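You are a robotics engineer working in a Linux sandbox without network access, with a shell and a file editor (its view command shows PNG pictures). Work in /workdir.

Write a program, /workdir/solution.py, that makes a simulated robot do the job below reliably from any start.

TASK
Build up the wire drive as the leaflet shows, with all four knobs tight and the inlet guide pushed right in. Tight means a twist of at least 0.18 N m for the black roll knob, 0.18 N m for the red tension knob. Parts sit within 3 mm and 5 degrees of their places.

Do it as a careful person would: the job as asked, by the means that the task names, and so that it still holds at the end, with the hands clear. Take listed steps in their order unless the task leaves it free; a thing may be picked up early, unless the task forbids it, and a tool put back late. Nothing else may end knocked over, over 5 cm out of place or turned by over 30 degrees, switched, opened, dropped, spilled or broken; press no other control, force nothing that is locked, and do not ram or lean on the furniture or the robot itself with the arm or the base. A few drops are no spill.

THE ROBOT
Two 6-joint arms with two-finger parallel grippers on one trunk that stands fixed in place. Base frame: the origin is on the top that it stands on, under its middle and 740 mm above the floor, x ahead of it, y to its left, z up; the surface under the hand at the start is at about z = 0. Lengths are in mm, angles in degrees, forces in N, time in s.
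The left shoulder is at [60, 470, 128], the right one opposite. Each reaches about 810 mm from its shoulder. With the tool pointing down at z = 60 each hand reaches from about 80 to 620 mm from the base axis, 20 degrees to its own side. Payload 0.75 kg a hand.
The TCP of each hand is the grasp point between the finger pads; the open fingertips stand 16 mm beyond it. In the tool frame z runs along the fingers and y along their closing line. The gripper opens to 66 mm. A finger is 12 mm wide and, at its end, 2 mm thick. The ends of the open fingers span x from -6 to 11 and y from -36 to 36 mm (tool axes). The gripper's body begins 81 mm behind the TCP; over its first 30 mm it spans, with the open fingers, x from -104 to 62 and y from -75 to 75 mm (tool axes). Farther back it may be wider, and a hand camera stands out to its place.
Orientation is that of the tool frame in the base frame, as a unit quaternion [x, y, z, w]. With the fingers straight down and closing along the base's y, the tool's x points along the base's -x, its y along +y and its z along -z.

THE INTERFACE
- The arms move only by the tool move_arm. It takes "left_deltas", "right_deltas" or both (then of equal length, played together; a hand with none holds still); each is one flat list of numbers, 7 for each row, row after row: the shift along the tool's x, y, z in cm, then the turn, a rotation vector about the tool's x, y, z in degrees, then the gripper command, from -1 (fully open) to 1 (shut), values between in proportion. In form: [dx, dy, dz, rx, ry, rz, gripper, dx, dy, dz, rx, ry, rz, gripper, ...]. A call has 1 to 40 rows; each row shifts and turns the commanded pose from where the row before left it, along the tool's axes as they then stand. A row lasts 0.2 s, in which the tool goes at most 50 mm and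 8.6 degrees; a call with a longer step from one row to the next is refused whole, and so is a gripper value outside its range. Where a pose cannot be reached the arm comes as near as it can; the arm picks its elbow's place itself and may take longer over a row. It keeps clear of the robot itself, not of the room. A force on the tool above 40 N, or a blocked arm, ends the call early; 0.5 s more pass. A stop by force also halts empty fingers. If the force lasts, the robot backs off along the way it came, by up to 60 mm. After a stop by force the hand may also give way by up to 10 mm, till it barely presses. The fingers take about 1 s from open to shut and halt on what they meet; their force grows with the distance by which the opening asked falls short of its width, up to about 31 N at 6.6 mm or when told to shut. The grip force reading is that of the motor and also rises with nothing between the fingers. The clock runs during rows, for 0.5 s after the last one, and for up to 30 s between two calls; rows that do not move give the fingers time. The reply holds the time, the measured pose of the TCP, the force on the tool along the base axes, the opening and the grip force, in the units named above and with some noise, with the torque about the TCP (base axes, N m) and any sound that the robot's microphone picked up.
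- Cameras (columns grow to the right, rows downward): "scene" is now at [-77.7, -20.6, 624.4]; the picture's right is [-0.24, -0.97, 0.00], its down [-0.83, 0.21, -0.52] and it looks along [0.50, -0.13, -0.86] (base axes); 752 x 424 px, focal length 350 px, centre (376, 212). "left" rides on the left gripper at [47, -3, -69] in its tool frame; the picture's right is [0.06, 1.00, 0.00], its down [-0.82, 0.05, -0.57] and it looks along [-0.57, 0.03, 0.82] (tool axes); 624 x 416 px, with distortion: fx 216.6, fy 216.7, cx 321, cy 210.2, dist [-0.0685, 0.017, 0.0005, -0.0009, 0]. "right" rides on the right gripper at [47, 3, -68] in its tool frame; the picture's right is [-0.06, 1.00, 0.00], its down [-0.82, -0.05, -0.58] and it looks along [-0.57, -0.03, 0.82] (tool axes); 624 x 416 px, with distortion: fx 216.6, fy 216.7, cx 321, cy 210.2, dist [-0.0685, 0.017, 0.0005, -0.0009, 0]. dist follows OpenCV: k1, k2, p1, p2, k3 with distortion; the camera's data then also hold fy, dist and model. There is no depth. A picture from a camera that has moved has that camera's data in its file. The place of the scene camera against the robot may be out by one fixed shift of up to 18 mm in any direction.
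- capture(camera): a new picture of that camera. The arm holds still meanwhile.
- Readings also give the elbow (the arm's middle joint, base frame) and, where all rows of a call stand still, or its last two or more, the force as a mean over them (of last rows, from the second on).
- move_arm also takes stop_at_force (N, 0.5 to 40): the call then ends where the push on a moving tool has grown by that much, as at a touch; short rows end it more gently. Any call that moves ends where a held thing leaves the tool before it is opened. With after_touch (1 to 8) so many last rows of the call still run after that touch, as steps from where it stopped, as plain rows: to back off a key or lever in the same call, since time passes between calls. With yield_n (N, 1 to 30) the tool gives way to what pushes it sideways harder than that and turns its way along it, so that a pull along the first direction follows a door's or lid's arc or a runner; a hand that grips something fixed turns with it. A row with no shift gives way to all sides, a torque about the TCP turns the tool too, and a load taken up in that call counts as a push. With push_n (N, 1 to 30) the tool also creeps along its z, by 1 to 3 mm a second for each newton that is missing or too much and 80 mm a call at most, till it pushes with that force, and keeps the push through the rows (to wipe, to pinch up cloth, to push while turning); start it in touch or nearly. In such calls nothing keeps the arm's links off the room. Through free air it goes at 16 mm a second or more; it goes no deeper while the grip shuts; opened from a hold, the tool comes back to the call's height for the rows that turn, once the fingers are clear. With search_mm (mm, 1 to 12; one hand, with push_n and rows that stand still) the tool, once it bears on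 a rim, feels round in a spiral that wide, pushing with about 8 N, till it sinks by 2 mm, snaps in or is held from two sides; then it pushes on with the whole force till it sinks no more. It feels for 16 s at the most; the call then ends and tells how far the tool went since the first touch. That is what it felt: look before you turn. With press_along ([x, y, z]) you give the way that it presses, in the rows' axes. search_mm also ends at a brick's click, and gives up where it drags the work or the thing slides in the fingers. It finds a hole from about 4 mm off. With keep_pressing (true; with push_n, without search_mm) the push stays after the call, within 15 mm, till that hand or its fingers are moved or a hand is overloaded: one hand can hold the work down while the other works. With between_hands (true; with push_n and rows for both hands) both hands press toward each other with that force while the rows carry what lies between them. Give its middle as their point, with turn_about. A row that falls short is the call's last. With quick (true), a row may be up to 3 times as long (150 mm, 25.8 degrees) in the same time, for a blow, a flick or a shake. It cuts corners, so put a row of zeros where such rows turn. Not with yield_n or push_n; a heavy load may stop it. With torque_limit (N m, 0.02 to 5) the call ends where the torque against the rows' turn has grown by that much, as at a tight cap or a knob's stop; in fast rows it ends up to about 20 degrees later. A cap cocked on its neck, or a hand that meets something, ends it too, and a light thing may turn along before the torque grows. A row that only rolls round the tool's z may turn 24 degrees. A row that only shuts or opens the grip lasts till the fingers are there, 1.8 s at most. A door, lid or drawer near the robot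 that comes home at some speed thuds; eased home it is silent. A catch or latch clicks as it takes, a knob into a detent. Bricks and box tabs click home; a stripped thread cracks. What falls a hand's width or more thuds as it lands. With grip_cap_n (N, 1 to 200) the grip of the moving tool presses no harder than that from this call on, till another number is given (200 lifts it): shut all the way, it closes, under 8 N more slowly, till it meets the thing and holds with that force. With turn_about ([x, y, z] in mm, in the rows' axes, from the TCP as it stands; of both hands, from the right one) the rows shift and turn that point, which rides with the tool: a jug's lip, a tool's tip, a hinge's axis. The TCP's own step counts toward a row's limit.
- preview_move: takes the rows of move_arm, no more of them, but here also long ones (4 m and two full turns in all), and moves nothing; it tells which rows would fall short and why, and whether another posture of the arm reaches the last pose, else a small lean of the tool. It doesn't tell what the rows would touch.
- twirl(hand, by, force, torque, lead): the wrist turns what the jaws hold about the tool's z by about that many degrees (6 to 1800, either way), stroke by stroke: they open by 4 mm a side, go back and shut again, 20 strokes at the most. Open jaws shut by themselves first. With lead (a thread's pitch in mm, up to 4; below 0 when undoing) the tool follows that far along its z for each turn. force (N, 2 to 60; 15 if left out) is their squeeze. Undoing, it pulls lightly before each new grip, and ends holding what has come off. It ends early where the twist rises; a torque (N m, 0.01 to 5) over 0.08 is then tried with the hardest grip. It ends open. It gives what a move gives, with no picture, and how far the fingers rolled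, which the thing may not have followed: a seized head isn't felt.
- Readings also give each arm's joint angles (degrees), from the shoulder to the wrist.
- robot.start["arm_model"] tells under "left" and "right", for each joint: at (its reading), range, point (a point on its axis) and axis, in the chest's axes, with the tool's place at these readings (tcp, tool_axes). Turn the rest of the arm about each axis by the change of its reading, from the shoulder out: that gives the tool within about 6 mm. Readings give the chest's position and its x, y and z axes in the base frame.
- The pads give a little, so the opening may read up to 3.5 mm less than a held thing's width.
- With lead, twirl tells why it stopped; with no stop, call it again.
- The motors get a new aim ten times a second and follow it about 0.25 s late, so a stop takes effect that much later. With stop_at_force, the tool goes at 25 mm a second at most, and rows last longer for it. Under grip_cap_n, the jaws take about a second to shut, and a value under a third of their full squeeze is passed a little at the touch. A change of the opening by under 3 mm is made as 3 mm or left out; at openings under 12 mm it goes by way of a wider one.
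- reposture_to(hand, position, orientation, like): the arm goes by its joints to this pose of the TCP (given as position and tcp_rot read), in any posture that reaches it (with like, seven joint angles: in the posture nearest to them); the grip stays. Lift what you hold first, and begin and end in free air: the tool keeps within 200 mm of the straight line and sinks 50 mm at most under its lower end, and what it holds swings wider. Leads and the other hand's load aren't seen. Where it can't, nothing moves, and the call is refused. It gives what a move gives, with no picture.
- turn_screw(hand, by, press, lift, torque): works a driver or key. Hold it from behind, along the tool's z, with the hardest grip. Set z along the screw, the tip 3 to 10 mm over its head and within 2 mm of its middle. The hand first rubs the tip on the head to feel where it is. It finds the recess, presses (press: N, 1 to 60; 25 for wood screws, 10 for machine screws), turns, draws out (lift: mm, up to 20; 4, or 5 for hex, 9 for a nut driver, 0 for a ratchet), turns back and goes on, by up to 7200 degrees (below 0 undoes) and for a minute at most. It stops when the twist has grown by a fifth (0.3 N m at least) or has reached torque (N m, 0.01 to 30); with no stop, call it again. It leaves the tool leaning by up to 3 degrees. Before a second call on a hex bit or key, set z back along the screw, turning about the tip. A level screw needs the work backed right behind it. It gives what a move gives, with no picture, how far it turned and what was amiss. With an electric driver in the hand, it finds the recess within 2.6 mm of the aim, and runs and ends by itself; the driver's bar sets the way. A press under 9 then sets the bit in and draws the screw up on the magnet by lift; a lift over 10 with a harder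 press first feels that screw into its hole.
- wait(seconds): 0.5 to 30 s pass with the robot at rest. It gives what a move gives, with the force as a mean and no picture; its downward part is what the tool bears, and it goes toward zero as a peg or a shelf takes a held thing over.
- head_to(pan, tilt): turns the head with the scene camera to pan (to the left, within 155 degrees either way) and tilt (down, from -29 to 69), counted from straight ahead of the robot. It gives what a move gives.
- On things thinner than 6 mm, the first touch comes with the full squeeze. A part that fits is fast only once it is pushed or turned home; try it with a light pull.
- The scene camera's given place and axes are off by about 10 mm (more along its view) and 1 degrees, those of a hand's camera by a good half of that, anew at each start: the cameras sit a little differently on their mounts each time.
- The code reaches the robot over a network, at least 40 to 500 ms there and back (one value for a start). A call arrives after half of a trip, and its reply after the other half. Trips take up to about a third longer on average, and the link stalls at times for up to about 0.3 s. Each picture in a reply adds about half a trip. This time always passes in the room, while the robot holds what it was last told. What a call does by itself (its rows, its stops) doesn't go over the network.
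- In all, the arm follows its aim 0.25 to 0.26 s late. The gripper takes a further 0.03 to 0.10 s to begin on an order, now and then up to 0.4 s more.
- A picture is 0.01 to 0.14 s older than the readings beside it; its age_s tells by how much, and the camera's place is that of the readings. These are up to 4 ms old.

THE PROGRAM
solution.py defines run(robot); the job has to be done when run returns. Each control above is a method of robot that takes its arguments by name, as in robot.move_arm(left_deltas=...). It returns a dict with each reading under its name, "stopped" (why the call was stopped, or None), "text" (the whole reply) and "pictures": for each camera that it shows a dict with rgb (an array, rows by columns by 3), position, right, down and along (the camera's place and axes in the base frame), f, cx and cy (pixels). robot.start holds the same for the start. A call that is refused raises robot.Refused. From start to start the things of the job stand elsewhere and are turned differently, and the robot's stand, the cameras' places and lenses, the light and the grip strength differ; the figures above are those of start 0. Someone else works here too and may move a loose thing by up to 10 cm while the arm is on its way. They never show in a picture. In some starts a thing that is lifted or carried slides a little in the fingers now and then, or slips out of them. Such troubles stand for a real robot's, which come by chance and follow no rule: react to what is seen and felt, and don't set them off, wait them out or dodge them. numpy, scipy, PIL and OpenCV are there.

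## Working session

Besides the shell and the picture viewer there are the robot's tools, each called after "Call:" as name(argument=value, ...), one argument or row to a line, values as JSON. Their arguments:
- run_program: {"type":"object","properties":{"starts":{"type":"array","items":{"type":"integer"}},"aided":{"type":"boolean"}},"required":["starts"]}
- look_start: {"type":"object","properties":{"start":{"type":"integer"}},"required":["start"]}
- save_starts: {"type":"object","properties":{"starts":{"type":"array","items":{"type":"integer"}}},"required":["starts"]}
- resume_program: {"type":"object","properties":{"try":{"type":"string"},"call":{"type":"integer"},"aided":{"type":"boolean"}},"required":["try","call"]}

Start 0 reads:
time_s: 0.0
left_position: [286.0, 35.5, 245.4]
left_tcp_rot: [0.003, 1.0, 0.008, -0.004]
left_wrist_force: [-0.9, -1.4, -0.4]
left_moment: [-0.02, 0.0, 0.01]
left_width: 66.1
left_grasp_force: 0.0
left_joint angles: [62.5, 31.7, 0.0, 40.2, 0.0, 109.1, 62.2]
left_elbow: [156.1, 284.9, 351.8]
right_position: [295.0, -296.3, 288.5]
right_tcp_rot: [-0.001, 1.0, -0.004, -0.005]
right_wrist_force: [-0.4, 0.3, -0.6]
right_moment: [-0.02, 0.03, -0.02]
right_width: 66.1
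right_grasp_force: 0.0
right_joint angles: [36.5, -11.3, 0.0, 90.9, 0.0, 101.2, 36.3]
right_elbow: [60.0, -470.0, 434.0]
chest position: [0.1, -0.1, 128.1]
chest axes: [[1.0, 0.0, 0.0], [0.0, 1.0, 0.0], [0.0, 0.0, 1.0]]
head pan, tilt: [-14.1, 59.0]
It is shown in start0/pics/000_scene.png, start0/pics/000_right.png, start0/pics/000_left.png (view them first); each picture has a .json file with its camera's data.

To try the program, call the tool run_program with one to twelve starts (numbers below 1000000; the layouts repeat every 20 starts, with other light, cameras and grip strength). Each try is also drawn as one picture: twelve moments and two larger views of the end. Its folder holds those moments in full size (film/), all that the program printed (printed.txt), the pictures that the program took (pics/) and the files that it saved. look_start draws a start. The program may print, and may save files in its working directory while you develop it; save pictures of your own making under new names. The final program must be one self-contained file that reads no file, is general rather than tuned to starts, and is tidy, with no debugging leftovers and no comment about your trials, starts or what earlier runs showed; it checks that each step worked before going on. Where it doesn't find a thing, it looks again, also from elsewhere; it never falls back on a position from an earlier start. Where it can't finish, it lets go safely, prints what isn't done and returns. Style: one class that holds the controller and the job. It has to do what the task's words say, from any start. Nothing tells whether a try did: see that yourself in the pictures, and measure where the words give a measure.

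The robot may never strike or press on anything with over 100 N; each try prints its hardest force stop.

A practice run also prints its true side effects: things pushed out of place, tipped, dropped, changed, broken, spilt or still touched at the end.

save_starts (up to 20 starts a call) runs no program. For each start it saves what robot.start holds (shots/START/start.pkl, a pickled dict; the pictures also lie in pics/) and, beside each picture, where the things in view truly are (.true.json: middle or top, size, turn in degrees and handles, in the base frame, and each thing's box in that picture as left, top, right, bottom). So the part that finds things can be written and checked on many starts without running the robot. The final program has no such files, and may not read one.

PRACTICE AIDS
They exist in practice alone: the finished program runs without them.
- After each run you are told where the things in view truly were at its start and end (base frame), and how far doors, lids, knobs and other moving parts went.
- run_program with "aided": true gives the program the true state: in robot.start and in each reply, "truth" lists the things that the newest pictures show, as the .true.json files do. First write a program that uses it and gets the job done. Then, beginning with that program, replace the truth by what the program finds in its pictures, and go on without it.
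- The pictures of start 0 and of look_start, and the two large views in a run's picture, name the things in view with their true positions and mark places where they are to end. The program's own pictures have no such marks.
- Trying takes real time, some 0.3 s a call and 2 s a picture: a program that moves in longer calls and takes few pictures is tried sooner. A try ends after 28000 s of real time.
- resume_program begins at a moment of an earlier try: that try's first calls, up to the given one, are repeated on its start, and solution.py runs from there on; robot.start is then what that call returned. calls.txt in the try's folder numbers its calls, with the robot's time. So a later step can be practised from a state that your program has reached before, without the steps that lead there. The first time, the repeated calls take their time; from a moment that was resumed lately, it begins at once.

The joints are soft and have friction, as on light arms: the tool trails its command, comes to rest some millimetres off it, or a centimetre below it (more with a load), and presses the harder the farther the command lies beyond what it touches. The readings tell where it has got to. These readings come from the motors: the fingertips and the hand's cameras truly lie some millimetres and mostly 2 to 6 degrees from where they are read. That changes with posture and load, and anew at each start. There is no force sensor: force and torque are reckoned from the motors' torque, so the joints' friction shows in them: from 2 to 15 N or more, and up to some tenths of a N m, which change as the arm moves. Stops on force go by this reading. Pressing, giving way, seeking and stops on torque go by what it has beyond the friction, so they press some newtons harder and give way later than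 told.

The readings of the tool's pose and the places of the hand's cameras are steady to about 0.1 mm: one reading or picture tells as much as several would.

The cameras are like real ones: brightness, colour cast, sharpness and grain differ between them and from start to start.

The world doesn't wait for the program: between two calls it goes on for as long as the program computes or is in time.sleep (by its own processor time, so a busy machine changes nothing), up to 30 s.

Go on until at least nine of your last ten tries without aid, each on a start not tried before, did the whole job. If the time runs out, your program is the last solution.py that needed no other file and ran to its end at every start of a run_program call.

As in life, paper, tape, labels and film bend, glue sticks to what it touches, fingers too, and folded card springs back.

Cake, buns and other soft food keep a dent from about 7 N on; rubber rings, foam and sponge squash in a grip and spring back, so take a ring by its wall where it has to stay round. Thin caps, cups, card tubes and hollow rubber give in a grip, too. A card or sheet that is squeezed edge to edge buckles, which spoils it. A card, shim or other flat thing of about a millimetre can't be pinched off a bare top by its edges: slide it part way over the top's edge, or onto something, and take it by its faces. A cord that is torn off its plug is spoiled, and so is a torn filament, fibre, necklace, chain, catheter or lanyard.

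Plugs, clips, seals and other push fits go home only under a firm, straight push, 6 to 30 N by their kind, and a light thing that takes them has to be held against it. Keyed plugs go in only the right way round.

```bash
cd /workdir; ls -laR . | head -50; for f in start0/pics/*.json; do echo $f; cat $f; echo; done; nproc; free -g; python3 -V
```

```text
.:
total 16
drwxr-xr-x  4 agent agent 4096 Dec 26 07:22 .
drwxr-xr-x 22 root  root  4096 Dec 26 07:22 ..
drwxr-xr-x  2 agent agent 4096 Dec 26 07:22 pics
drwxr-xr-x  3 agent agent 4096 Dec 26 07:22 start0

./pics:
total 8
drwxr-xr-x 2 agent agent 4096 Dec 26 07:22 .
drwxr-xr-x 4 agent agent 4096 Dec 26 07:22 ..

./start0:
total 12
drwxr-xr-x 3 agent agent 4096 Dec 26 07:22 .
drwxr-xr-x 4 agent agent 4096 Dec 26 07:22 ..
drwxr-xr-x 2 agent agent 4096 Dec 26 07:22 pics

./start0/pics:
total 1216
drwxr-xr-x 2 agent agent   4096 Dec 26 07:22 .
drwxr-xr-x 3 agent agent   4096 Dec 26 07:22 ..
-rw-r--r-- 1 agent agent    272 Jan  1  1970 000_left.json
-rw-r--r-- 1 agent agent 337151 Jan  1  1970 000_left.png
-rw-r--r-- 1 agent agent    274 Jan  1  1970 000_right.json
-rw-r--r-- 1 agent agent 361029 Jan  1  1970 000_right.png
-rw-r--r-- 1 agent agent    194 Jan  1  1970 000_scene.json
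-rw-r--r-- 1 agent agent 517398 Jan  1  1970 000_scene.png
start0/pics/000_left.json
{"position": [239.1, 31.8, 313.4], "right": [-0.0556, 0.9983, 0.0168], "down": [0.8213, 0.0361, 0.5694], "along": [0.5678, 0.0455, -0.8219], "f": 216.6, "cx": 321.0, "cy": 210.2, "fy": 216.7, "dist": [-0.0685, 0.017, 0.0005, -0.0009, 0], "model": "radial", "age_s": 0.054}
start0/pics/000_right.json
{"position": [249.2, -293.6, 356.9], "right": [0.0573, 0.9983, -0.0075], "down": [0.8226, -0.043, 0.5671], "along": [0.5659, -0.0386, -0.8236], "f": 216.6, "cx": 321.0, "cy": 210.2, "fy": 216.7, "dist": [-0.0685, 0.017, 0.0005, -0.0009, 0], "model": "radial", "age_s": 0.04}
start0/pics/000_scene.json
{"position": [-77.7, -20.6, 624.4], "right": [-0.2432, -0.97, 0.0], "down": [-0.8314, 0.2084, -0.5152], "along": [0.4997, -0.1253, -0.8571], "f": 350.2, "cx": 376.0, "cy": 212.0, "age_s": 0.041}
2
               total        used        free      shared  buff/cache   available
Mem:               3           0           3           0           0           3
Swap:              0           0           0
Python 3.13.15
```

View /workdir/start0/pics/000_scene.png

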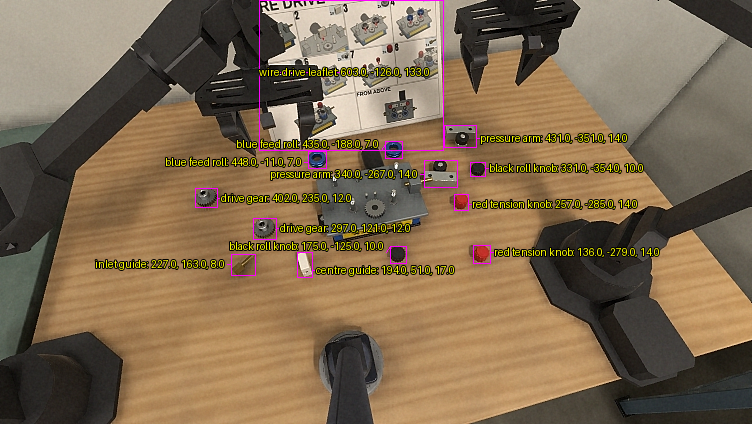

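View /workdir/start0/pics/000_right.png

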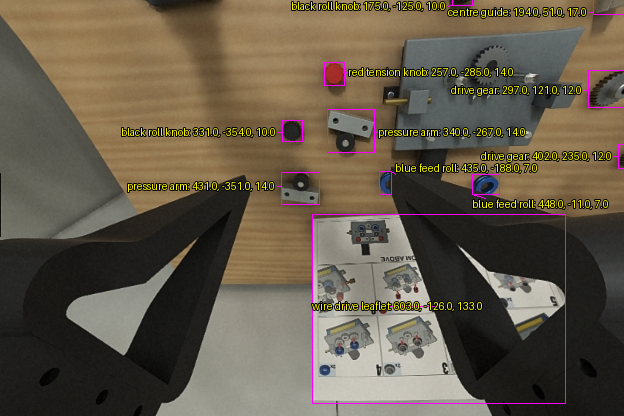

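View /workdir/start0/pics/000_left.png

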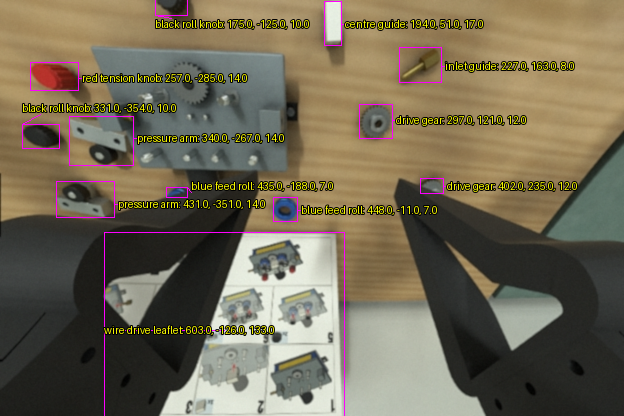

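Call:
save_starts(
  starts=[0,1,2,3,4,5,6,7,8,9,10,11,12,13,14,15,16,17,18,19],
)

```text
shots/0: start.pkl, pics/000_scene.true.json, pics/000_right.true.json, pics/000_left.true.json
shots/1: start.pkl, pics/000_scene.true.json, pics/000_right.true.json, pics/000_left.true.json
shots/2: start.pkl, pics/000_scene.true.json, pics/000_right.true.json, pics/000_left.true.json
shots/3: start.pkl, pics/000_scene.true.json, pics/000_right.true.json, pics/000_left.true.json
shots/4: start.pkl, pics/000_scene.true.json, pics/000_right.true.json, pics/000_left.true.json
shots/5: start.pkl, pics/000_scene.true.json, pics/000_right.true.json, pics/000_left.true.json
shots/6: start.pkl, pics/000_scene.true.json, pics/000_right.true.json, pics/000_left.true.json
shots/7: start.pkl, pics/000_scene.true.json, pics/000_right.true.json, pics/000_left.true.json
shots/8: start.pkl, pics/000_scene.true.json, pics/000_right.true.json, pics/000_left.true.json
shots/9: start.pkl, pics/000_scene.true.json, pics/000_right.true.json, pics/000_left.true.json
shots/10: start.pkl, pics/000_scene.true.json, pics/000_right.true.json, pics/000_left.true.json
shots/11: start.pkl, pics/000_scene.true.json, pics/000_right.true.json, pics/000_left.true.json
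shots/12: start.pkl, pics/000_scene.true.json, pics/000_right.true.json, pics/000_left.true.json
shots/13: start.pkl, pics/000_scene.true.json, pics/000_right.true.json, pics/000_left.true.json
shots/14: start.pkl, pics/000_scene.true.json, pics/000_right.true.json, pics/000_left.true.json
shots/15: start.pkl, pics/000_scene.true.json, pics/000_right.true.json, pics/000_left.true.json
shots/16: start.pkl, pics/000_scene.true.json, pics/000_right.true.json, pics/000_left.true.json
shots/17: start.pkl, pics/000_scene.true.json, pics/000_right.true.json, pics/000_left.true.json
shots/18: start.pkl, pics/000_scene.true.json, pics/000_right.true.json, pics/000_left.true.json
shots/19: start.pkl, pics/000_scene.true.json, pics/000_right.true.json, pics/000_left.true.json
```

```bash
cd /workdir; ls -la shots/0 shots/0/pics; cat shots/0/pics/000_scene.true.json; echo; python3 -c "
import pickle
d=pickle.load(open('shots/0/start.pkl','rb'))
for k,v in d.items():
    if k=='pictures':
        for c,p in v.items(): print(c,{a:(b if a!='rgb' else b.shape) for a,b in p.items()})
    else: print(k,':',v)
"; pip list 2>/dev/null; which gcc g++ cc clang
```

```text
shots/0:
total 2472
drwxr-xr-x  3 agent agent    4096 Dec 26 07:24 .
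drwxr-xr-x 22 agent agent    4096 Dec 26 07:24 ..
drwxr-xr-x  2 agent agent    4096 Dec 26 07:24 pics
-rw-r--r--  1 agent agent 2518974 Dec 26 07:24 start.pkl

shots/0/pics:
total 1228
drwxr-xr-x 2 agent agent   4096 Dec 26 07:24 .
drwxr-xr-x 3 agent agent   4096 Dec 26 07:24 ..
-rw-r--r-- 1 agent agent    272 Jan  1  1970 000_left.json
-rw-r--r-- 1 agent agent 328327 Jan  1  1970 000_left.png
-rw-r--r-- 1 agent agent   2185 Jan  1  1970 000_left.true.json
-rw-r--r-- 1 agent agent    274 Jan  1  1970 000_right.json
-rw-r--r-- 1 agent agent 361680 Jan  1  1970 000_right.png
-rw-r--r-- 1 agent agent   2163 Jan  1  1970 000_right.true.json
-rw-r--r-- 1 agent agent    194 Jan  1  1970 000_scene.json
-rw-r--r-- 1 agent agent 525156 Jan  1  1970 000_scene.png
-rw-r--r-- 1 agent agent   2227 Jan  1  1970 000_scene.true.json
{"time_s": 0.0, "things": [{"name": "centre guide", "centre": [194.0, 51.0, 17.0], "size": [34.0, 16.0, 34.0], "yaw": -174.0, "tilt": 0, "foot_top_z": [0.0, 34.0], "box": [297, 252, 312, 277]}, {"name": "inlet guide", "centre": [227.0, 163.0, 8.0], "size": [16.0, 18.0, 47.0], "yaw": 127.0, "tilt": 90, "foot_top_z": [0.0, 16.0], "box": [231, 254, 255, 275]}, {"name": "drive gear", "centre": [297.0, 121.0, 12.0], "size": [43.0, 43.0, 23.0], "yaw": 83.0, "tilt": 0, "foot_top_z": [0.0, 23.0], "box": [253, 218, 276, 239]}, {"name": "blue feed roll", "centre": [435.0, -188.0, 7.0], "size": [40.0, 40.0, 14.0], "yaw": 120.0, "tilt": 0, "foot_top_z": [0.0, 14.0], "box": [385, 141, 402, 158]}, {"name": "pressure arm", "centre": [340.0, -267.0, 14.0], "size": [68.0, 54.0, 28.0], "yaw": 73.0, "tilt": 0, "foot_top_z": [0.0, 28.0], "box": [424, 160, 457, 187]}, {"name": "drive gear", "centre": [402.0, 235.0, 12.0], "size": [43.0, 43.0, 23.0], "yaw": -21.0, "tilt": 0, "foot_top_z":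 [0.0, 23.0], "box": [195, 188, 217, 207]}, {"name": "blue feed roll", "centre": [448.0, -11.0, 7.0], "size": [40.0, 40.0, 14.0], "yaw": 177.0, "tilt": 0, "foot_top_z": [0.0, 14.0], "box": [308, 151, 326, 168]}, {"name": "pressure arm", "centre": [431.0, -351.0, 14.0], "size": [68.0, 54.0, 28.0], "yaw": -103.0, "tilt": 0, "foot_top_z": [0.0, 28.0], "box": [444, 125, 476, 147]}, {"name": "black roll knob", "centre": [175.0, -125.0, 10.0], "size": [30.0, 30.0, 20.0], "yaw": -13.0, "tilt": 0, "foot_top_z": [0.0, 20.0], "box": [390, 246, 406, 263]}, {"name": "red tension knob", "centre": [257.0, -285.0, 14.0], "size": [27.0, 27.0, 28.0], "yaw": -173.0, "tilt": 0, "foot_top_z": [0.0, 28.0], "box": [454, 194, 468, 210]}, {"name": "black roll knob", "centre": [331.0, -354.0, 10.0], "size": [30.0, 30.0, 20.0], "yaw": -91.0, "tilt": 0, "foot_top_z": [0.0, 20.0], "box": [470, 162, 485, 176]}, {"name": "red tension knob", "centre": [136.0, -279.0, 14.0], "size": [27.0, 27.0, 28.0], "yaw": -172.0, "tilt": 0, "foot_top_z": [0.0, 28.0], "box": [473, 245, 490, 263]}, {"name": "wire drive leaflet", "centre": [603.0, -126.0, 133.0], "size": [420.0, 193.0, 265.0], "yaw": -89.0, "tilt": 0, "foot_top_z": [0.0, 265.0], "box": [259, 0, 443, 150]}]}
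stopped : None
text : time_s: 0.0
left_position: [286.0, 35.5, 245.4]
left_tcp_rot: [0.003, 1.0, 0.008, -0.004]
left_wrist_force: [-0.9, -1.4, -0.4]
left_moment: [-0.02, 0.0, 0.01]
left_width: 66.1
left_grasp_force: 0.0
left_joint angles: [62.5, 31.7, 0.0, 40.2, 0.0, 109.1, 62.2]
left_elbow: [156.1, 284.9, 351.8]
right_position: [295.0, -296.3, 288.5]
right_tcp_rot: [-0.001, 1.0, -0.004, -0.005]
right_wrist_force: [-0.4, 0.3, -0.6]
right_moment: [-0.02, 0.03, -0.02]
right_width: 66.1
right_grasp_force: 0.0
right_joint angles: [36.5, -11.3, 0.0, 90.9, 0.0, 101.2, 36.3]
right_elbow: [60.0, -470.0, 434.0]
chest position: [0.1, -0.1, 128.1]
chest axes: [[1.0, 0.0, 0.0], [0.0, 1.0, 0.0], [0.0, 0.0, 1.0]]
head pan, tilt: [-14.1, 59.0]
time_s : 0.0
left_position : [286.0, 35.5, 245.4]
left_tcp_rot : [0.003, 1.0, 0.008, -0.004]
left_wrist_force : [-0.9, -1.4, -0.4]
left_moment : [-0.02, 0.0, 0.01]
left_width : 66.1
left_grasp_force : 0.0
left_joint angles : [62.5, 31.7, 0.0, 40.2, 0.0, 109.1, 62.2]
left_elbow : [156.1, 284.9, 351.8]
right_position : [295.0, -296.3, 288.5]
right_tcp_rot : [-0.001, 1.0, -0.004, -0.005]
right_wrist_force : [-0.4, 0.3, -0.6]
right_moment : [-0.02, 0.03, -0.02]
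right_width : 66.1
right_grasp_force : 0.0
right_joint angles : [36.5, -11.3, 0.0, 90.9, 0.0, 101.2, 36.3]
right_elbow : [60.0, -470.0, 434.0]
chest position : [0.1, -0.1, 128.1]
chest axes : [[1.0, 0.0, 0.0], [0.0, 1.0, 0.0], [0.0, 0.0, 1.0]]
head pan, tilt : [-14.1, 59.0]
scene {'position': array([-77.7, -20.6, 624.4]), 'right': array([-0.2432, -0.97  ,  0.    ]), 'down': array([-0.8314,  0.2084, -0.5152]), 'along': array([ 0.4997, -0.1253, -0.8571]), 'f': 350.2, 'cx': 376.0, 'cy': 212.0, 'age_s': 0.041, 'rgb': (424, 752, 3)}
right {'position': array([ 249.2, -293.6,  356.9]), 'right': array([ 0.0573,  0.9983, -0.0075]), 'down': array([ 0.8226, -0.043 ,  0.5671]), 'along': array([ 0.5659, -0.0386, -0.8236]), 'f': 216.6, 'cx': 321.0, 'cy': 210.2, 'fy': 216.7, 'dist': array([-0.0685,  0.017 ,  0.0005, -0.0009,  0.    ]), 'model': 'radial', 'age_s': 0.04, 'rgb': (416, 624, 3)}
left {'position': array([239.1,  31.8, 313.4]), 'right': array([-0.0556,  0.9983,  0.0168]), 'down': array([0.8213, 0.0361, 0.5694]), 'along': array([ 0.5678,  0.0455, -0.8219]), 'f': 216.6, 'cx': 321.0, 'cy': 210.2, 'fy': 216.7, 'dist': array([-0.0685,  0.017 ,  0.0005, -0.0009,  0.    ]), 'model': 'radial', 'age_s': 0.054, 'rgb': (416, 624, 3)}
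arm_model : {'left': {'at': [62.52, 31.67, 0.0, 40.22, 0.01, 109.13, 62.18], 'range': [[-175.0, 175.0], [-104.0, 70.0], [0.0, 0.0], [2.0, 178.0], [-175.0, 175.0], [-105.0, 126.0], [-175.0, 175.0]], 'point': [[60.0, 470.0, -48.0], [60.0, 470.0, 0.0], [60.0, 470.0, 0.0], [156.1, 285.3, 224.1], [243.8, 116.6, 286.3], [287.7, 32.3, 317.3], [286.8, 34.0, 212.6]], 'axis': [[0.0, 0.0, -1.0], [0.8872, 0.4615, 0.0], [0.0, 0.0, 0.0], [0.8872, 0.4615, 0.0], [-0.4386, 0.8432, -0.3108], [0.8872, 0.4614, -0.0002], [0.0084, -0.0157, 0.9998]], 'slides': [False, False, False, False, False, False, False], 'tcp': [286.1, 35.5, 117.6], 'tool_axes': [[-1.0, 0.0051, 0.0077], [0.0052, 0.9999, 0.0157], [-0.0076, 0.0157, -0.9998]]}, 'right': {'at': [36.46, -11.28, 0.0, 90.87, 0.03, 101.16, 36.32], 'range': [[-175.0, 175.0], [-104.0, 70.0], [0.0, 0.0], [2.0, 178.0], [-175.0, 175.0], [-105.0, 126.0], [-175.0, 175.0]], 'point': [[60.0, -470.0, -48.0], [60.0, -470.0, 0.0], [60.0, -470.0, 0.0], [59.8, -470.2, 305.9], [218.0, -353.3, 342.0], [297.1, -294.8, 360.1], [296.0, -295.6, 255.4]], 'axis': [[0.0, 0.0, 1.0], [-0.5942, 0.8043, 0.0], [0.0, 0.0, 0.0], [-0.5942, 0.8043, 0.0], [0.7911, 0.5845, 0.1807], [-0.5943, 0.8042, 0.0004], [-0.0107, -0.0074, -0.9999]], 'slides': [False, False, False, False, False, False, False], 'tcp': [295.0, -296.3, 160.4], 'tool_axes': [[-0.9999, -0.0016, 0.01], [-0.0017, 1.0, -0.0074], [-0.01, -0.0074, -0.9999]]}}which: no gcc in (/usr/local/sbin:/usr/local/bin:/usr/sbin:/usr/bin:/sbin:/bin)
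which: no g++ in (/usr/local/sbin:/usr/local/bin:/usr/sbin:/usr/bin:/sbin:/bin)
which: no cc in (/usr/local/sbin:/usr/local/bin:/usr/sbin:/usr/bin:/sbin:/bin)
which: no clang in (/usr/local/sbin:/usr/local/bin:/usr/sbin:/usr/bin:/sbin:/bin)
```

```bash
cd /workdir; python3 -c "
import numpy,scipy,cv2,PIL;print(numpy.__version__,scipy.__version__,cv2.__version__,PIL.__version__)
import pkgutil;print(sorted(m.name for m in pkgutil.iter_modules() if 'site-packages' in str(getattr(m.module_finder,'path',''))))"
mkdir -p v; python3 -c "
from PIL import Image
for k in range(5):
    W=Image.new('RGB',(752*2,424*2))
    for i in range(4):
        W.paste(Image.open(f'shots/{k*4+i}/pics/000_scene.png'),((i%2)*752,(i//2)*424))
    W.save(f'v/m{k}.png')
"
python3 -c "
import json
for s in range(20):
    d=json.load(open(f'shots/{s}/pics/000_scene.true.json'))
    print(s)
    for t in sorted(d['things'],key=lambda t:t['name']): print('   ',t['name'],t['centre'],t['size'],t['yaw'],t['tilt'])
" | head -100
```

```text
2.3.5 1.16.1 4.12.0 12.3.0
['OpenGL', 'PIL', 'absl', 'etils', 'fsspec', 'glfw', 'importlib_resources', 'mujoco', 'numpy', 'scipy', 'typing_extensions', 'zipp']
0
    black roll knob [175.0, -125.0, 10.0] [30.0, 30.0, 20.0] -13.0 0
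    black roll knob [331.0, -354.0, 10.0] [30.0, 30.0, 20.0] -91.0 0
    blue feed roll [435.0, -188.0, 7.0] [40.0, 40.0, 14.0] 120.0 0
    blue feed roll [448.0, -11.0, 7.0] [40.0, 40.0, 14.0] 177.0 0
    centre guide [194.0, 51.0, 17.0] [34.0, 16.0, 34.0] -174.0 0
    drive gear [297.0, 121.0, 12.0] [43.0, 43.0, 23.0] 83.0 0
    drive gear [402.0, 235.0, 12.0] [43.0, 43.0, 23.0] -21.0 0
    inlet guide [227.0, 163.0, 8.0] [16.0, 18.0, 47.0] 127.0 90
    pressure arm [340.0, -267.0, 14.0] [68.0, 54.0, 28.0] 73.0 0
    pressure arm [431.0, -351.0, 14.0] [68.0, 54.0, 28.0] -103.0 0
    red tension knob [257.0, -285.0, 14.0] [27.0, 27.0, 28.0] -173.0 0
    red tension knob [136.0, -279.0, 14.0] [27.0, 27.0, 28.0] -172.0 0
    wire drive leaflet [603.0, -126.0, 133.0] [420.0, 193.0, 265.0] -89.0 0
1
    black roll knob [241.0, -92.0, 10.0] [30.0, 30.0, 20.0] -90.0 0
    black roll knob [356.0, -183.0, 10.0] [30.0, 30.0, 20.0] -116.0 0
    blue feed roll [438.0, -135.0, 7.0] [40.0, 40.0, 14.0] 7.0 0
    blue feed roll [357.0, 276.0, 7.0] [40.0, 40.0, 14.0] 7.0 0
    centre guide [122.0, 147.0, 17.0] [34.0, 16.0, 34.0] 84.0 0
    drive gear [430.0, 232.0, 12.0] [43.0, 43.0, 23.0] 82.0 0
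    drive gear [442.0, 347.0, 12.0] [43.0, 43.0, 23.0] 94.0 0
    inlet guide [271.0, 155.0, 8.0] [16.0, 18.0, 47.0] 75.0 90
    pressure arm [573.0, -322.0, 14.0] [68.0, 54.0, 28.0] -5.0 0
    pressure arm [145.0, -169.0, 14.0] [68.0, 54.0, 28.0] -109.0 0
    red tension knob [284.0, -243.0, 14.0] [27.0, 27.0, 28.0] -93.0 0
    red tension knob [382.0, -237.0, 14.0] [27.0, 27.0, 28.0] -147.0 0
    wire drive leaflet [604.0, 3.0, 133.0] [420.0, 193.0, 265.0] -88.0 0
2
    black roll knob [341.0, -294.0, 10.0] [30.0, 30.0, 20.0] -112.0 0
    black roll knob [295.0, -360.0, 10.0] [30.0, 30.0, 20.0] -68.0 0
    blue feed roll [431.0, 134.0, 7.0] [40.0, 40.0, 14.0] 83.0 0
    blue feed roll [155.0, -30.0, 7.0] [40.0, 40.0, 14.0] -169.0 0
    centre guide [213.0, -22.0, 17.0] [34.0, 16.0, 34.0] 108.0 0
    drive gear [330.0, 205.0, 12.0] [43.0, 43.0, 23.0] -8.0 0
    drive gear [446.0, 24.0, 12.0] [43.0, 43.0, 23.0] -158.0 0
    inlet guide [214.0, 82.0, 8.0] [16.0, 18.0, 47.0] 124.0 90
    pressure arm [223.0, -149.0, 14.0] [68.0, 54.0, 28.0] -85.0 0
    pressure arm [431.0, -336.0, 14.0] [68.0, 54.0, 28.0] -4.0 0
    red tension knob [336.0, -229.0, 14.0] [27.0, 27.0, 28.0] -55.0 0
    red tension knob [171.0, -287.0, 14.0] [27.0, 27.0, 28.0] -62.0 0
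    wire drive leaflet [625.0, -95.0, 133.0] [420.0, 193.0, 265.0] -96.0 0
3
    black roll knob [318.0, -194.0, 10.0] [30.0, 30.0, 20.0] 70.0 0
    black roll knob [279.0, -262.0, 10.0] [30.0, 30.0, 20.0] 41.0 0
    blue feed roll [146.0, -31.0, 7.0] [40.0, 40.0, 14.0] 65.0 0
    blue feed roll [261.0, 194.0, 7.0] [40.0, 40.0, 14.0] 164.0 0
    centre guide [184.0, 113.0, 17.0] [34.0, 16.0, 34.0] -159.0 0
    drive gear [402.0, 74.0, 12.0] [43.0, 43.0, 23.0] -111.0 0
    drive gear [319.0, 311.0, 12.0] [43.0, 43.0, 23.0] 41.0 0
    inlet guide [103.0, 204.0, 8.0] [16.0, 18.0, 47.0] 72.0 90
    pressure arm [407.0, -269.0, 14.0] [68.0, 54.0, 28.0] -45.0 0
    pressure arm [429.0, -145.0, 14.0] [68.0, 54.0, 28.0] 147.0 0
    red tension knob [199.0, -236.0, 14.0] [27.0, 27.0, 28.0] 60.0 0
    red tension knob [181.0, -297.0, 14.0] [27.0, 27.0, 28.0] -66.0 0
    wire drive leaflet [602.0, 2.0, 133.0] [420.0, 193.0, 265.0] -89.0 0
4
    black roll knob [368.0, -274.0, 10.0] [30.0, 30.0, 20.0] 72.0 0
    black roll knob [269.0, -227.0, 10.0] [30.0, 30.0, 20.0] 74.0 0
    blue feed roll [369.0, 114.0, 7.0] [40.0, 40.0, 14.0] 60.0 0
    blue feed roll [484.0, 213.0, 7.0] [40.0, 40.0, 14.0] -110.0 0
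    centre guide [101.0, 48.0, 17.0] [34.0, 16.0, 34.0] -3.0 0
    drive gear [219.0, -42.0, 12.0] [43.0, 43.0, 23.0] 134.0 0
    drive gear [446.0, -4.0, 12.0] [43.0, 43.0, 23.0] 180.0 0
    inlet guide [220.0, 134.0, 8.0] [16.0, 18.0, 47.0] 86.0 90
    pressure arm [181.0, -260.0, 14.0] [68.0, 54.0, 28.0] 48.0 0
    pressure arm [400.0, -428.0, 14.0] [68.0, 54.0, 28.0] 66.0 0
    red tension knob [255.0, -130.0, 14.0] [27.0, 27.0, 28.0] 18.0 0
    red tension knob [228.0, -370.0, 14.0] [27.0, 27.0, 28.0] -63.0 0
    wire drive leaflet [636.0, -153.0, 133.0] [420.0, 193.0, 265.0] -97.0 0
5
    black roll knob [380.0, -140.0, 10.0] [30.0, 30.0, 20.0] 49.0 0
    black roll knob [349.0, -274.0, 10.0] [30.0, 30.0, 20.0] 64.0 0
    blue feed roll [484.0, 63.0, 7.0] [40.0, 40.0, 14.0] 157.0 0
    blue feed roll [152.0, 253.0, 7.0] [40.0, 40.0, 14.0] 88.0 0
    centre guide [167.0, 142.0, 17.0] [34.0, 16.0, 34.0] 17.0 0
    drive gear [352.0, 336.0, 12.0] [43.0, 43.0, 23.0] -158.0 0
    drive gear [218.0, -50.0, 12.0] [43.0, 43.0, 23.0] 2.0 0
    inlet guide [333.0, 146.0, 8.0] [16.0, 18.0, 47.0] 112.0 90
    pressure arm [200.0, -278.0, 14.0] [68.0, 54.0, 28.0] 179.0 0
    pressure arm [496.0, -388.0, 14.0] [68.0, 54.0, 28.0] 115.0 0
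    red tension knob [255.0, -105.0, 14.0] [27.0, 27.0, 28.0] 1.0 0
    red tension knob [282.0, -195.0, 14.0] [27.0, 27.0, 28.0] -40.0 0
    wire drive leaflet [644.0, -41.0, 133.0] [420.0, 193.0, 265.0] -96.0 0
6
    black roll knob [246.0, -210.0, 10.0] [30.0, 30.0, 20.0] 171.0 0
    black roll knob [277.0, -270.0, 10.0] [30.0, 30.0, 20.0] -167.0 0
    blue feed roll [364.0, -186.0, 7.0] [40.0, 40.0, 14.0] 9.0 0
    blue feed roll [334.0, 59.0, 7.0] [40.0, 40.0, 14.0] 36.0 0
    centre guide [85.0, 68.0, 17.0] [34.0, 16.0, 34.0] 70.0 0
    drive gear [231.0, 155.0, 12.0] [43.0, 43.0, 23.0] -24.0 0
    drive gear [21.0, 114.0, 12.0] [43.0, 43.0, 23.0] -134.0 0
    inlet guide [98.0, 214.0, 8.0] [16.0, 18.0, 47.0] 60.0 90
    pressure arm [212.0, -401.0, 14.0] [68.0, 54.0, 28.0] -112.0 0
    pressure arm [438.0, -444.0, 14.0] [68.0, 54.0, 28.0] 76.0 0
    red tension knob [75.0, -139.0, 14.0] [27.0, 27.0, 28.0] -48.0 0
    red tension knob [152.0, -198.0, 14.0] [27.0, 27.0, 28.0] -81.0 0
    wire drive leaflet [536.0, -43.0, 133.0] [420.0, 193.0, 265.0] -91.0 0
7
    black roll knob [466.0, -244.0, 10.0] [30.0, 30.0, 20.0] -65.0 0Traceback (most recent call last):
  File "<string>", line 6, in <module>
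    for t in sorted(d['things'],key=lambda t:t['name']): print('   ',t['name'],t['centre'],t['size'],t['yaw'],t['tilt'])
                                                         ~~~~~^^^^^^^^^^^^^^^^^^^^^^^^^^^^^^^^^^^^^^^^^^^^^^^^^^^^^^^^^^
BrokenPipeError: [Errno 32] Broken pipe
```

View /workdir/v/m0.png

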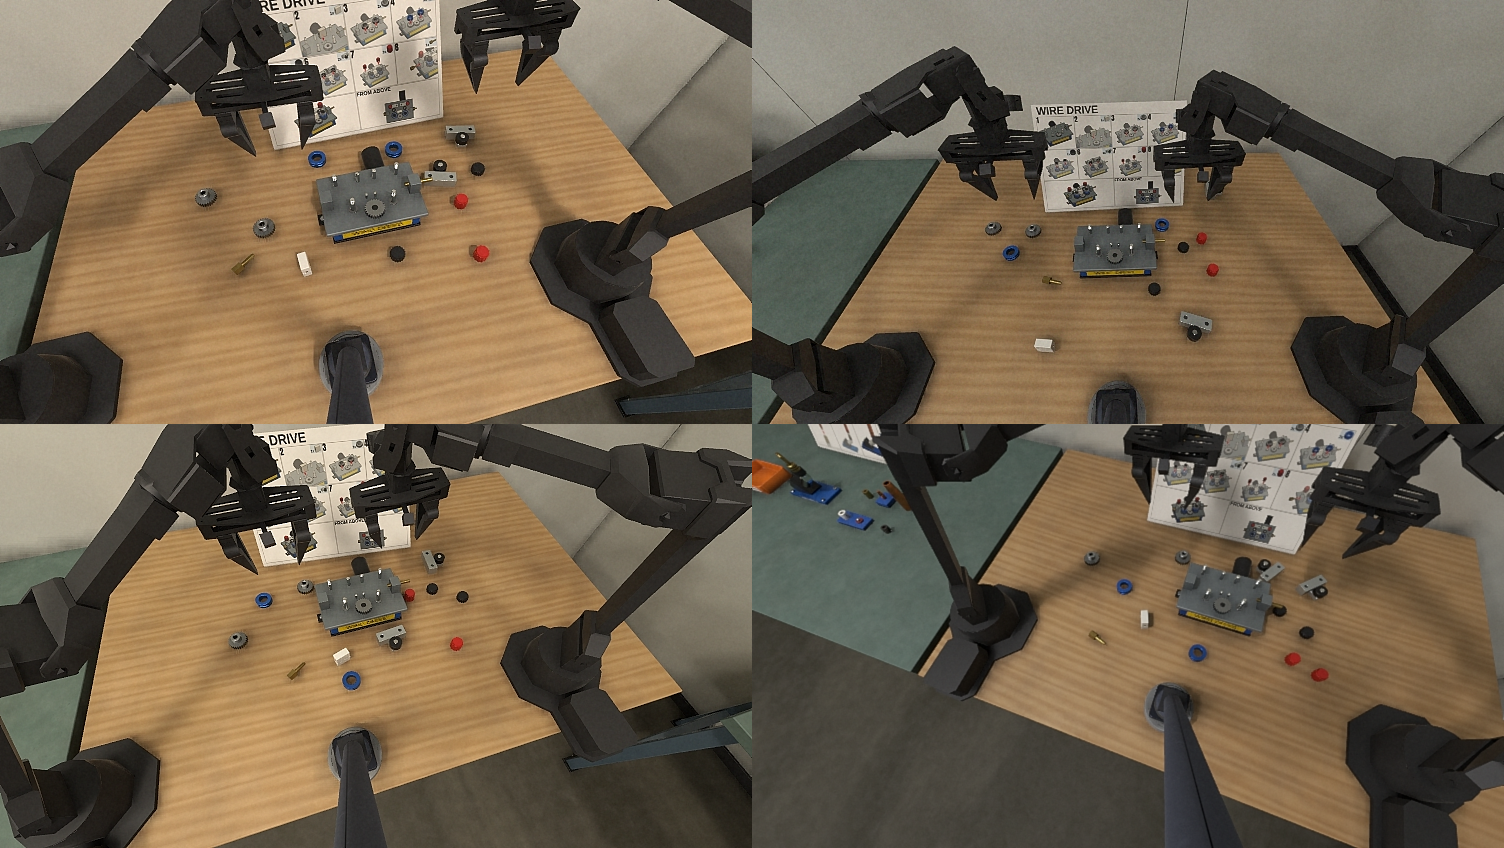

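View /workdir/v/m1.png

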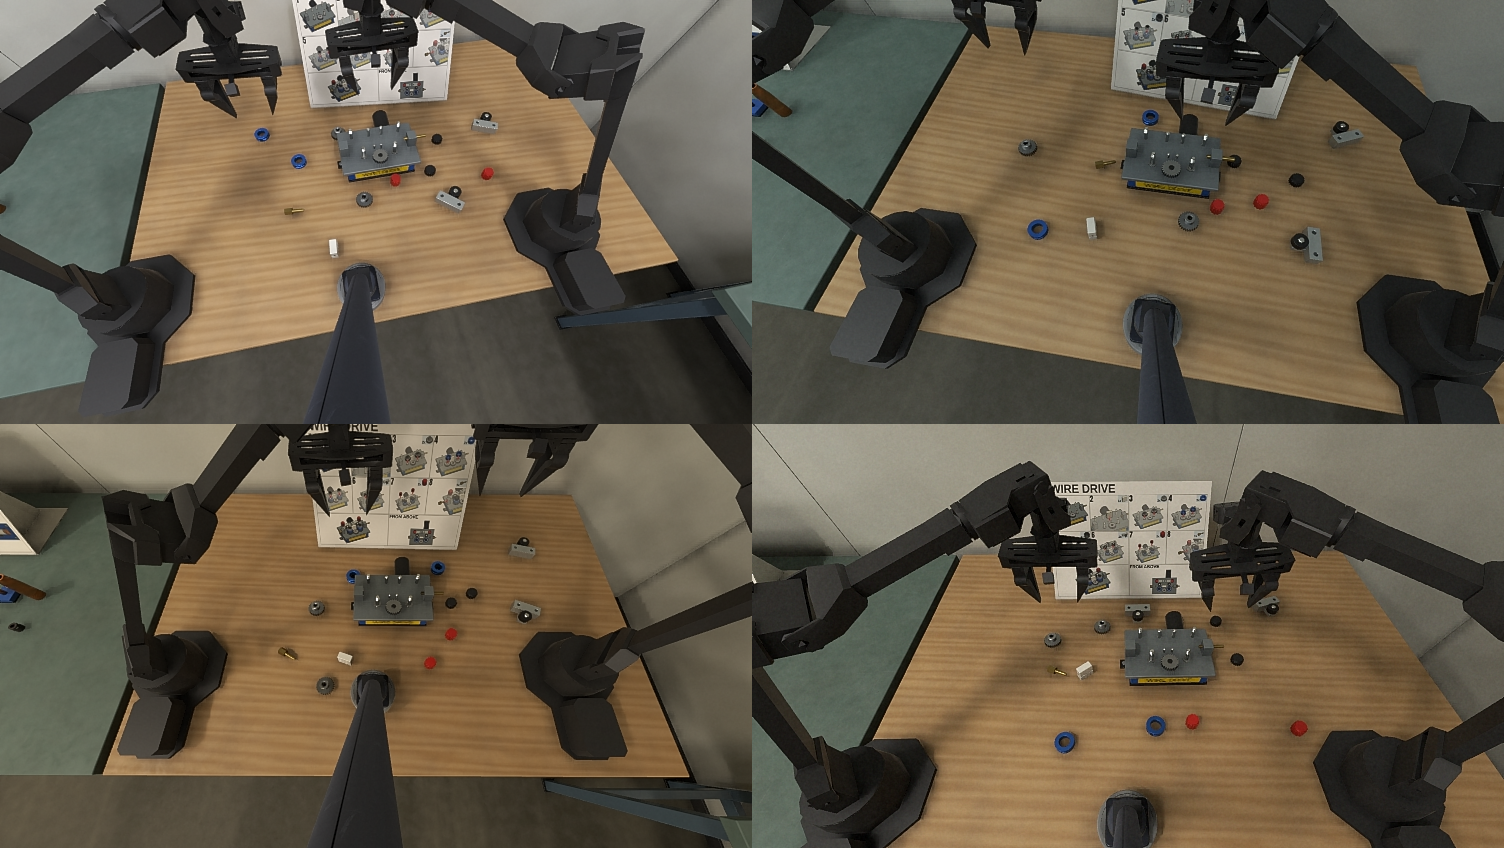

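View /workdir/v/m2.png

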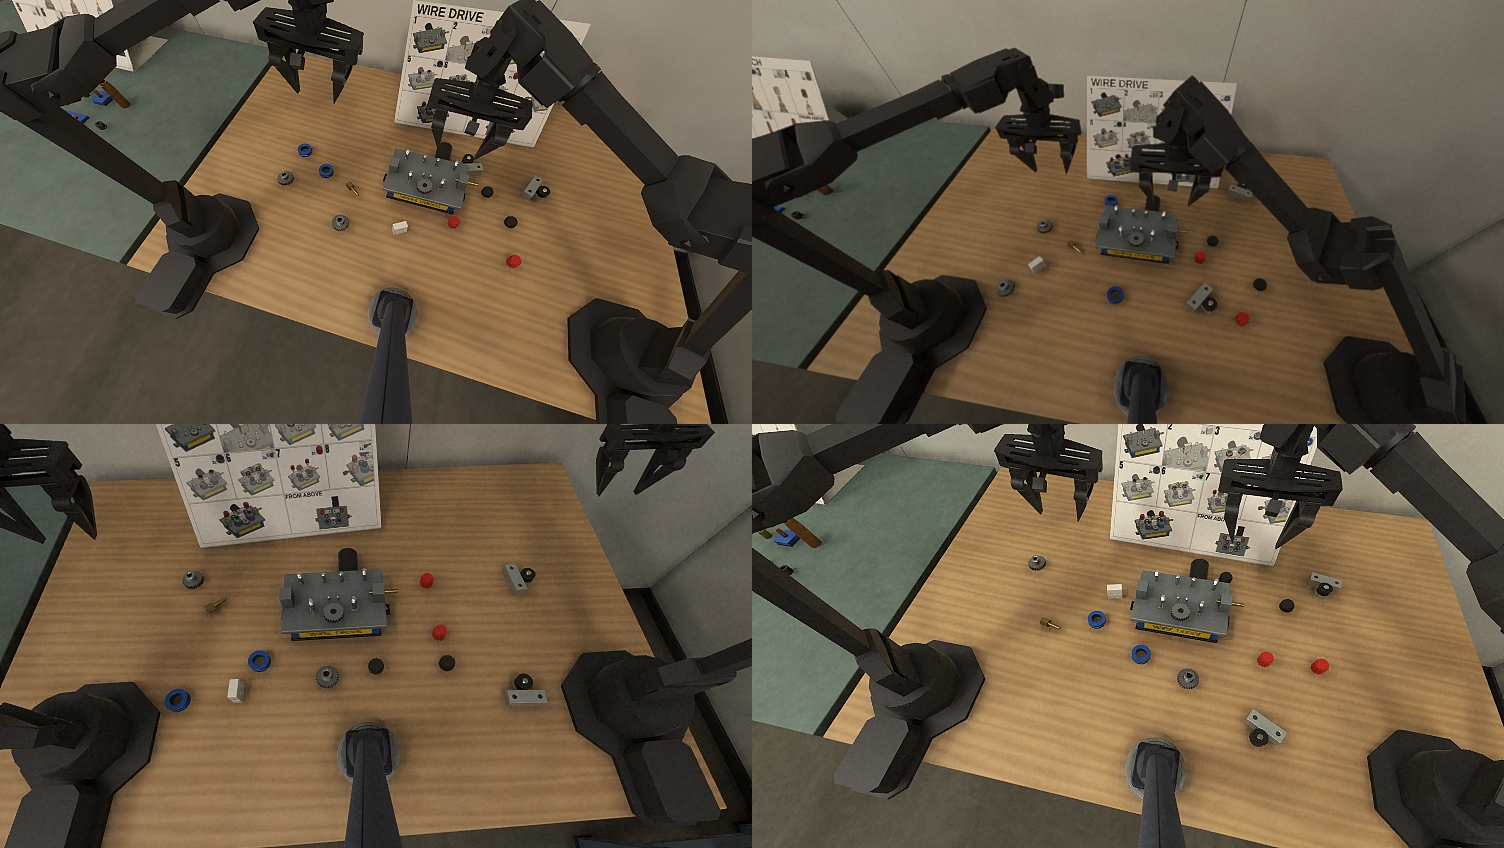

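```bash
cd /workdir; python3 -c "
import json,pickle,collections,numpy as np
R=collections.defaultdict(list)
for s in range(20):
    d=pickle.load(open(f'shots/{s}/start.pkl','rb'))
    seen={}
    for c in ['scene','left','right']:
        for t in json.load(open(f'shots/{s}/pics/000_{c}.true.json'))['things']:
            seen[(t['name'],tuple(t['centre']))]=t
    print(s,len(seen),d['left_position'],d['right_position'],d['head pan, tilt'],d['pictures']['scene']['position'],d['pictures']['scene']['f'],d['pictures']['left']['f'],d['pictures']['right']['f'],d['chest position'], d['arm_model']['left']['point'][1])
    for t in seen.values(): R[t['name']].append(t['centre']+[t['yaw'],t['tilt']]+t['size'])
for k,v in R.items():
    v=np.array(v);print(k,len(v),v.min(0),v.max(0))
"
```

```text
0 13 [286.0, 35.5, 245.4] [295.0, -296.3, 288.5] [-14.1, 59.0] [-77.7 -20.6 624.4] 350.2 216.6 216.6 [0.1, -0.1, 128.1] [60.0, 470.0, 0.0]
1 13 [307.5, 173.2, 286.5] [321.5, -145.0, 247.1] [-2.6, 49.1] [-60.7  -4.5 640.3] 271.1 216.6 216.6 [-0.0, -0.0, 128.0] [60.0, 470.0, 0.0]
2 13 [285.5, 43.1, 271.3] [305.4, -176.1, 247.3] [-15.4, 60.1] [-80.  -22.1 622.8] 291.1 216.6 216.6 [-0.1, -0.0, 127.8] [60.0, 470.0, 0.0]
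3 13 [330.5, 121.7, 246.2] [313.1, -163.4, 246.8] [18.8, 67.2] [-93.   22.7 613.2] 270.7 216.6 216.6 [0.0, 0.0, 128.2] [60.0, 470.0, 0.0]
4 13 [322.2, 143.0, 246.6] [339.9, -93.3, 245.9] [-11.0, 64.4] [-85.8 -14.5 616.8] 272.0 216.6 216.6 [-0.0, -0.2, 128.0] [60.0, 470.0, 0.0]
5 13 [396.2, 315.5, 247.2] [286.6, -35.5, 245.5] [9.6, 64.4] [-85.2  12.6 616.8] 327.4 216.6 216.6 [0.1, -0.0, 127.9] [60.0, 470.0, 0.0]
6 13 [285.8, 40.3, 278.8] [283.5, -211.5, 324.6] [1.1, 67.3] [-89.5   1.3 613.1] 252.8 216.6 216.6 [-0.0, 0.1, 128.2] [60.0, 470.0, 0.0]
7 13 [331.3, 120.9, 246.6] [300.8, -183.7, 247.4] [-0.5, 50.7] [-62.7  -0.8 637.5] 315.6 216.6 216.6 [-0.2, 0.1, 127.9] [60.0, 470.0, 0.0]
8 13 [275.4, 222.0, 307.2] [286.3, -35.6, 245.9] [16.1, 62.1] [-83.5  22.1 619.9] 269.7 216.6 216.6 [0.2, -0.0, 127.9] [60.0, 470.0, 0.0]
9 13 [339.9, 243.5, 247.0] [288.9, -13.4, 245.5] [9.5, 51.4] [-65.1  15.9 636.3] 274.3 216.6 216.6 [-0.0, 0.1, 127.9] [60.0, 470.0, 0.0]
10 13 [280.3, 386.7, 272.6] [395.8, -469.8, 203.3] [-4.2, 62.4] [-81.1  -5.8 619.5] 342.5 216.6 216.6 [-0.3, 0.0, 127.9] [60.0, 470.0, 0.0]
11 13 [344.3, 237.3, 247.3] [342.3, -84.7, 245.7] [12.0, 60.5] [-79.5  17.  622.1] 315.7 216.6 216.6 [0.1, 0.0, 128.1] [60.0, 470.0, 0.0]
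12 13 [333.4, 116.6, 246.0] [293.8, -195.5, 303.5] [-3.9, 62.0] [-80.3  -5.4 620.1] 307.2 216.6 216.6 [-0.1, -0.1, 128.0] [60.0, 470.0, 0.0]
13 13 [311.2, 166.3, 246.7] [338.3, -100.6, 245.7] [-14.0, 66.1] [-89.3 -17.6 614.7] 267.5 216.6 216.6 [0.1, 0.0, 128.0] [60.0, 470.0, 0.0]
14 13 [353.5, 222.7, 247.1] [335.7, -107.1, 245.9] [-4.6, 56.7] [-71.9  -7.2 627.8] 305.8 216.6 216.6 [0.1, 0.0, 128.1] [60.0, 470.0, 0.0]
15 13 [336.7, 104.5, 246.0] [330.4, -123.4, 246.2] [-1.7, 61.2] [-78.8  -2.4 621.2] 262.1 216.6 216.6 [-0.0, 0.0, 128.0] [60.0, 470.0, 0.0]
16 13 [301.1, 184.9, 247.0] [323.5, -140.7, 246.8] [-5.0, 61.4] [-79.5  -7.  620.9] 319.7 216.6 216.6 [0.0, 0.0, 128.1] [60.0, 470.0, 0.0]
17 13 [286.0, 35.7, 245.5] [363.4, -268.0, 247.4] [-2.0, 54.5] [-68.2  -3.2 631.3] 318.0 216.6 216.6 [0.1, -0.0, 128.1] [60.0, 470.0, 0.0]
18 12 [274.3, 89.4, 286.0] [258.7, -127.9, 298.2] [-17.8, 62.7] [-85.1 -24.  619. ] 278.2 216.6 216.6 [0.1, -0.2, 128.0] [60.0, 470.0, 0.0]
19 13 [344.1, 77.3, 245.3] [353.2, -222.8, 247.5] [-7.3, 65.5] [-86.8  -9.4 615.4] 266.3 216.6 216.6 [0.1, 0.2, 127.9] [60.0, 470.0, 0.0]
centre guide 20 [  80.  -22.   17. -174.    0.   34.   16.   34.] [361. 286.  17. 179.   0.  34.  16.  34.]
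inlet guide 20 [98. 30.  8. 54. 90. 16. 18. 47.] [344. 297.   8. 127.  90.  16.  18.  47.]
drive gear 40 [  21. -125.   12. -178.    0.   43.   43.   23.] [588. 370.  12. 180.   0.  43.  43.  23.]
blue feed roll 40 [  70. -188.    7. -174.    0.   40.   40.   14.] [513. 355.   7. 178.   0.  40.  40.  14.]
pressure arm 40 [  49. -467.   14. -177.    0.   68.   54.   28.] [573. -30.  14. 179.   0.  68.  54.  28.]
black roll knob 40 [ 158. -382.   10. -167.    0.   30.   30.   20.] [466. -24.  10. 178.   0.  30.  30.  20.]
red tension knob 40 [  75. -420.   14. -173.    0.   27.   27.   28.] [382. -70.  14. 153.   0.  27.  27.  28.]
wire drive leaflet 19 [ 536. -153.  133.  -99.    0.  420.  193.  265.] [659. 155. 133. -85.   0. 420. 193. 265.]
```

```bash
mkdir -p /workdir/dev; cd /workdir; cat > dev/lib0.py <<'EOF'
import numpy as np, cv2, json, pickle
from scipy.spatial.transform import Rotation as Rot
np.set_printoptions(precision=1, suppress=True, linewidth=200)
DOWN=np.diag([-1.,1,-1])
def Rz(a): return Rot.from_euler('z',a,degrees=True).as_matrix()
def Ry(a): return Rot.from_euler('y',a,degrees=True).as_matrix()
def Rx(a): return Rot.from_euler('x',a,degrees=True).as_matrix()
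class B:
    def __init__(s,robot):
        s.r=robot; s.last=robot.start; s.cmd={}; s.g={}
        for h in ('left','right'):
            s.cmd[h]=s.pose(h); s.g[h]=-1
        s.log=[]
    def pose(s,h):
        return np.array(s.last[h+'_position'],float), Rot.from_quat(s.last[h+'_tcp_rot']).as_matrix()
    def go(s,h,p,R=None,g=None,step=30,ang=7,hold=0,**kw):
        p0,R0=s.cmd[h]; p=np.array(p,float)
        if R is None: R=R0
        if g is not None: s.g[h]=g
        rv=Rot.from_matrix(R0.T@R).as_rotvec()
        n=max(1,int(np.ceil(max(np.linalg.norm(p-p0)/step,np.degrees(np.linalg.norm(rv))/ang))))
        rows=[];Rc=R0
        for i in range(n):
            rows.append([*(Rc.T@(p-p0)/n/10),*np.degrees(rv/n),s.g[h]]); Rc=Rc@Rot.from_rotvec(rv/n).as_matrix()
        rows+=[[0]*6+[s.g[h]]]*hold
        for i in range(0,len(rows),40):
            s.last=s.r.move_arm(**{h+'_deltas':[float(x) for r in rows[i:i+40] for x in r]},**kw)
        s.cmd[h]=(p,R)
        q,Q=s.pose(h)
        print(h,'t',s.last['time_s'],'cmd',p,'err',q-p,'rot',np.degrees(Rot.from_matrix(Q@R.T).as_rotvec()),'F',s.last[h+'_wrist_force'],'w',s.last[h+'_width'],'J',s.last[h+'_joint angles'],s.last['stopped'],list(s.last['pictures']))
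        return s.last
    def cap(s,c):
        r=s.r.capture(camera=c); return r
EOF
cat dev/lib0.py > solution.py; cat >> solution.py <<'EOF'
def run(robot):
    b=B(robot)
    print(robot.start['truth'])
    print([a for a in dir(robot) if not a.startswith('_')])
    r=b.go('left',[286,250,245])
    print(r['text']); print(r.keys())
    r=b.cap('scene'); print(r['text']); print(r.keys())
    for z in (215,140):
      for y in (-290,-200,-120,-40):
        b.go('right',[400,y,z+40],Ry(-45)@DOWN,hold=1)
        b.go('right',[470,y,z+40],Ry(-45)@DOWN,hold=1)
        b.cap('right')
    b.go('right',[330,-60,250],DOWN)
    for p in ([330,-60,200],[330,-60,150],[280,-60,150],[330,0,150],[330,-120,150],[380,-60,150]):
        b.go('right',p,DOWN,hold=1); b.cap('right')
EOF
```

```text
(no output)
```

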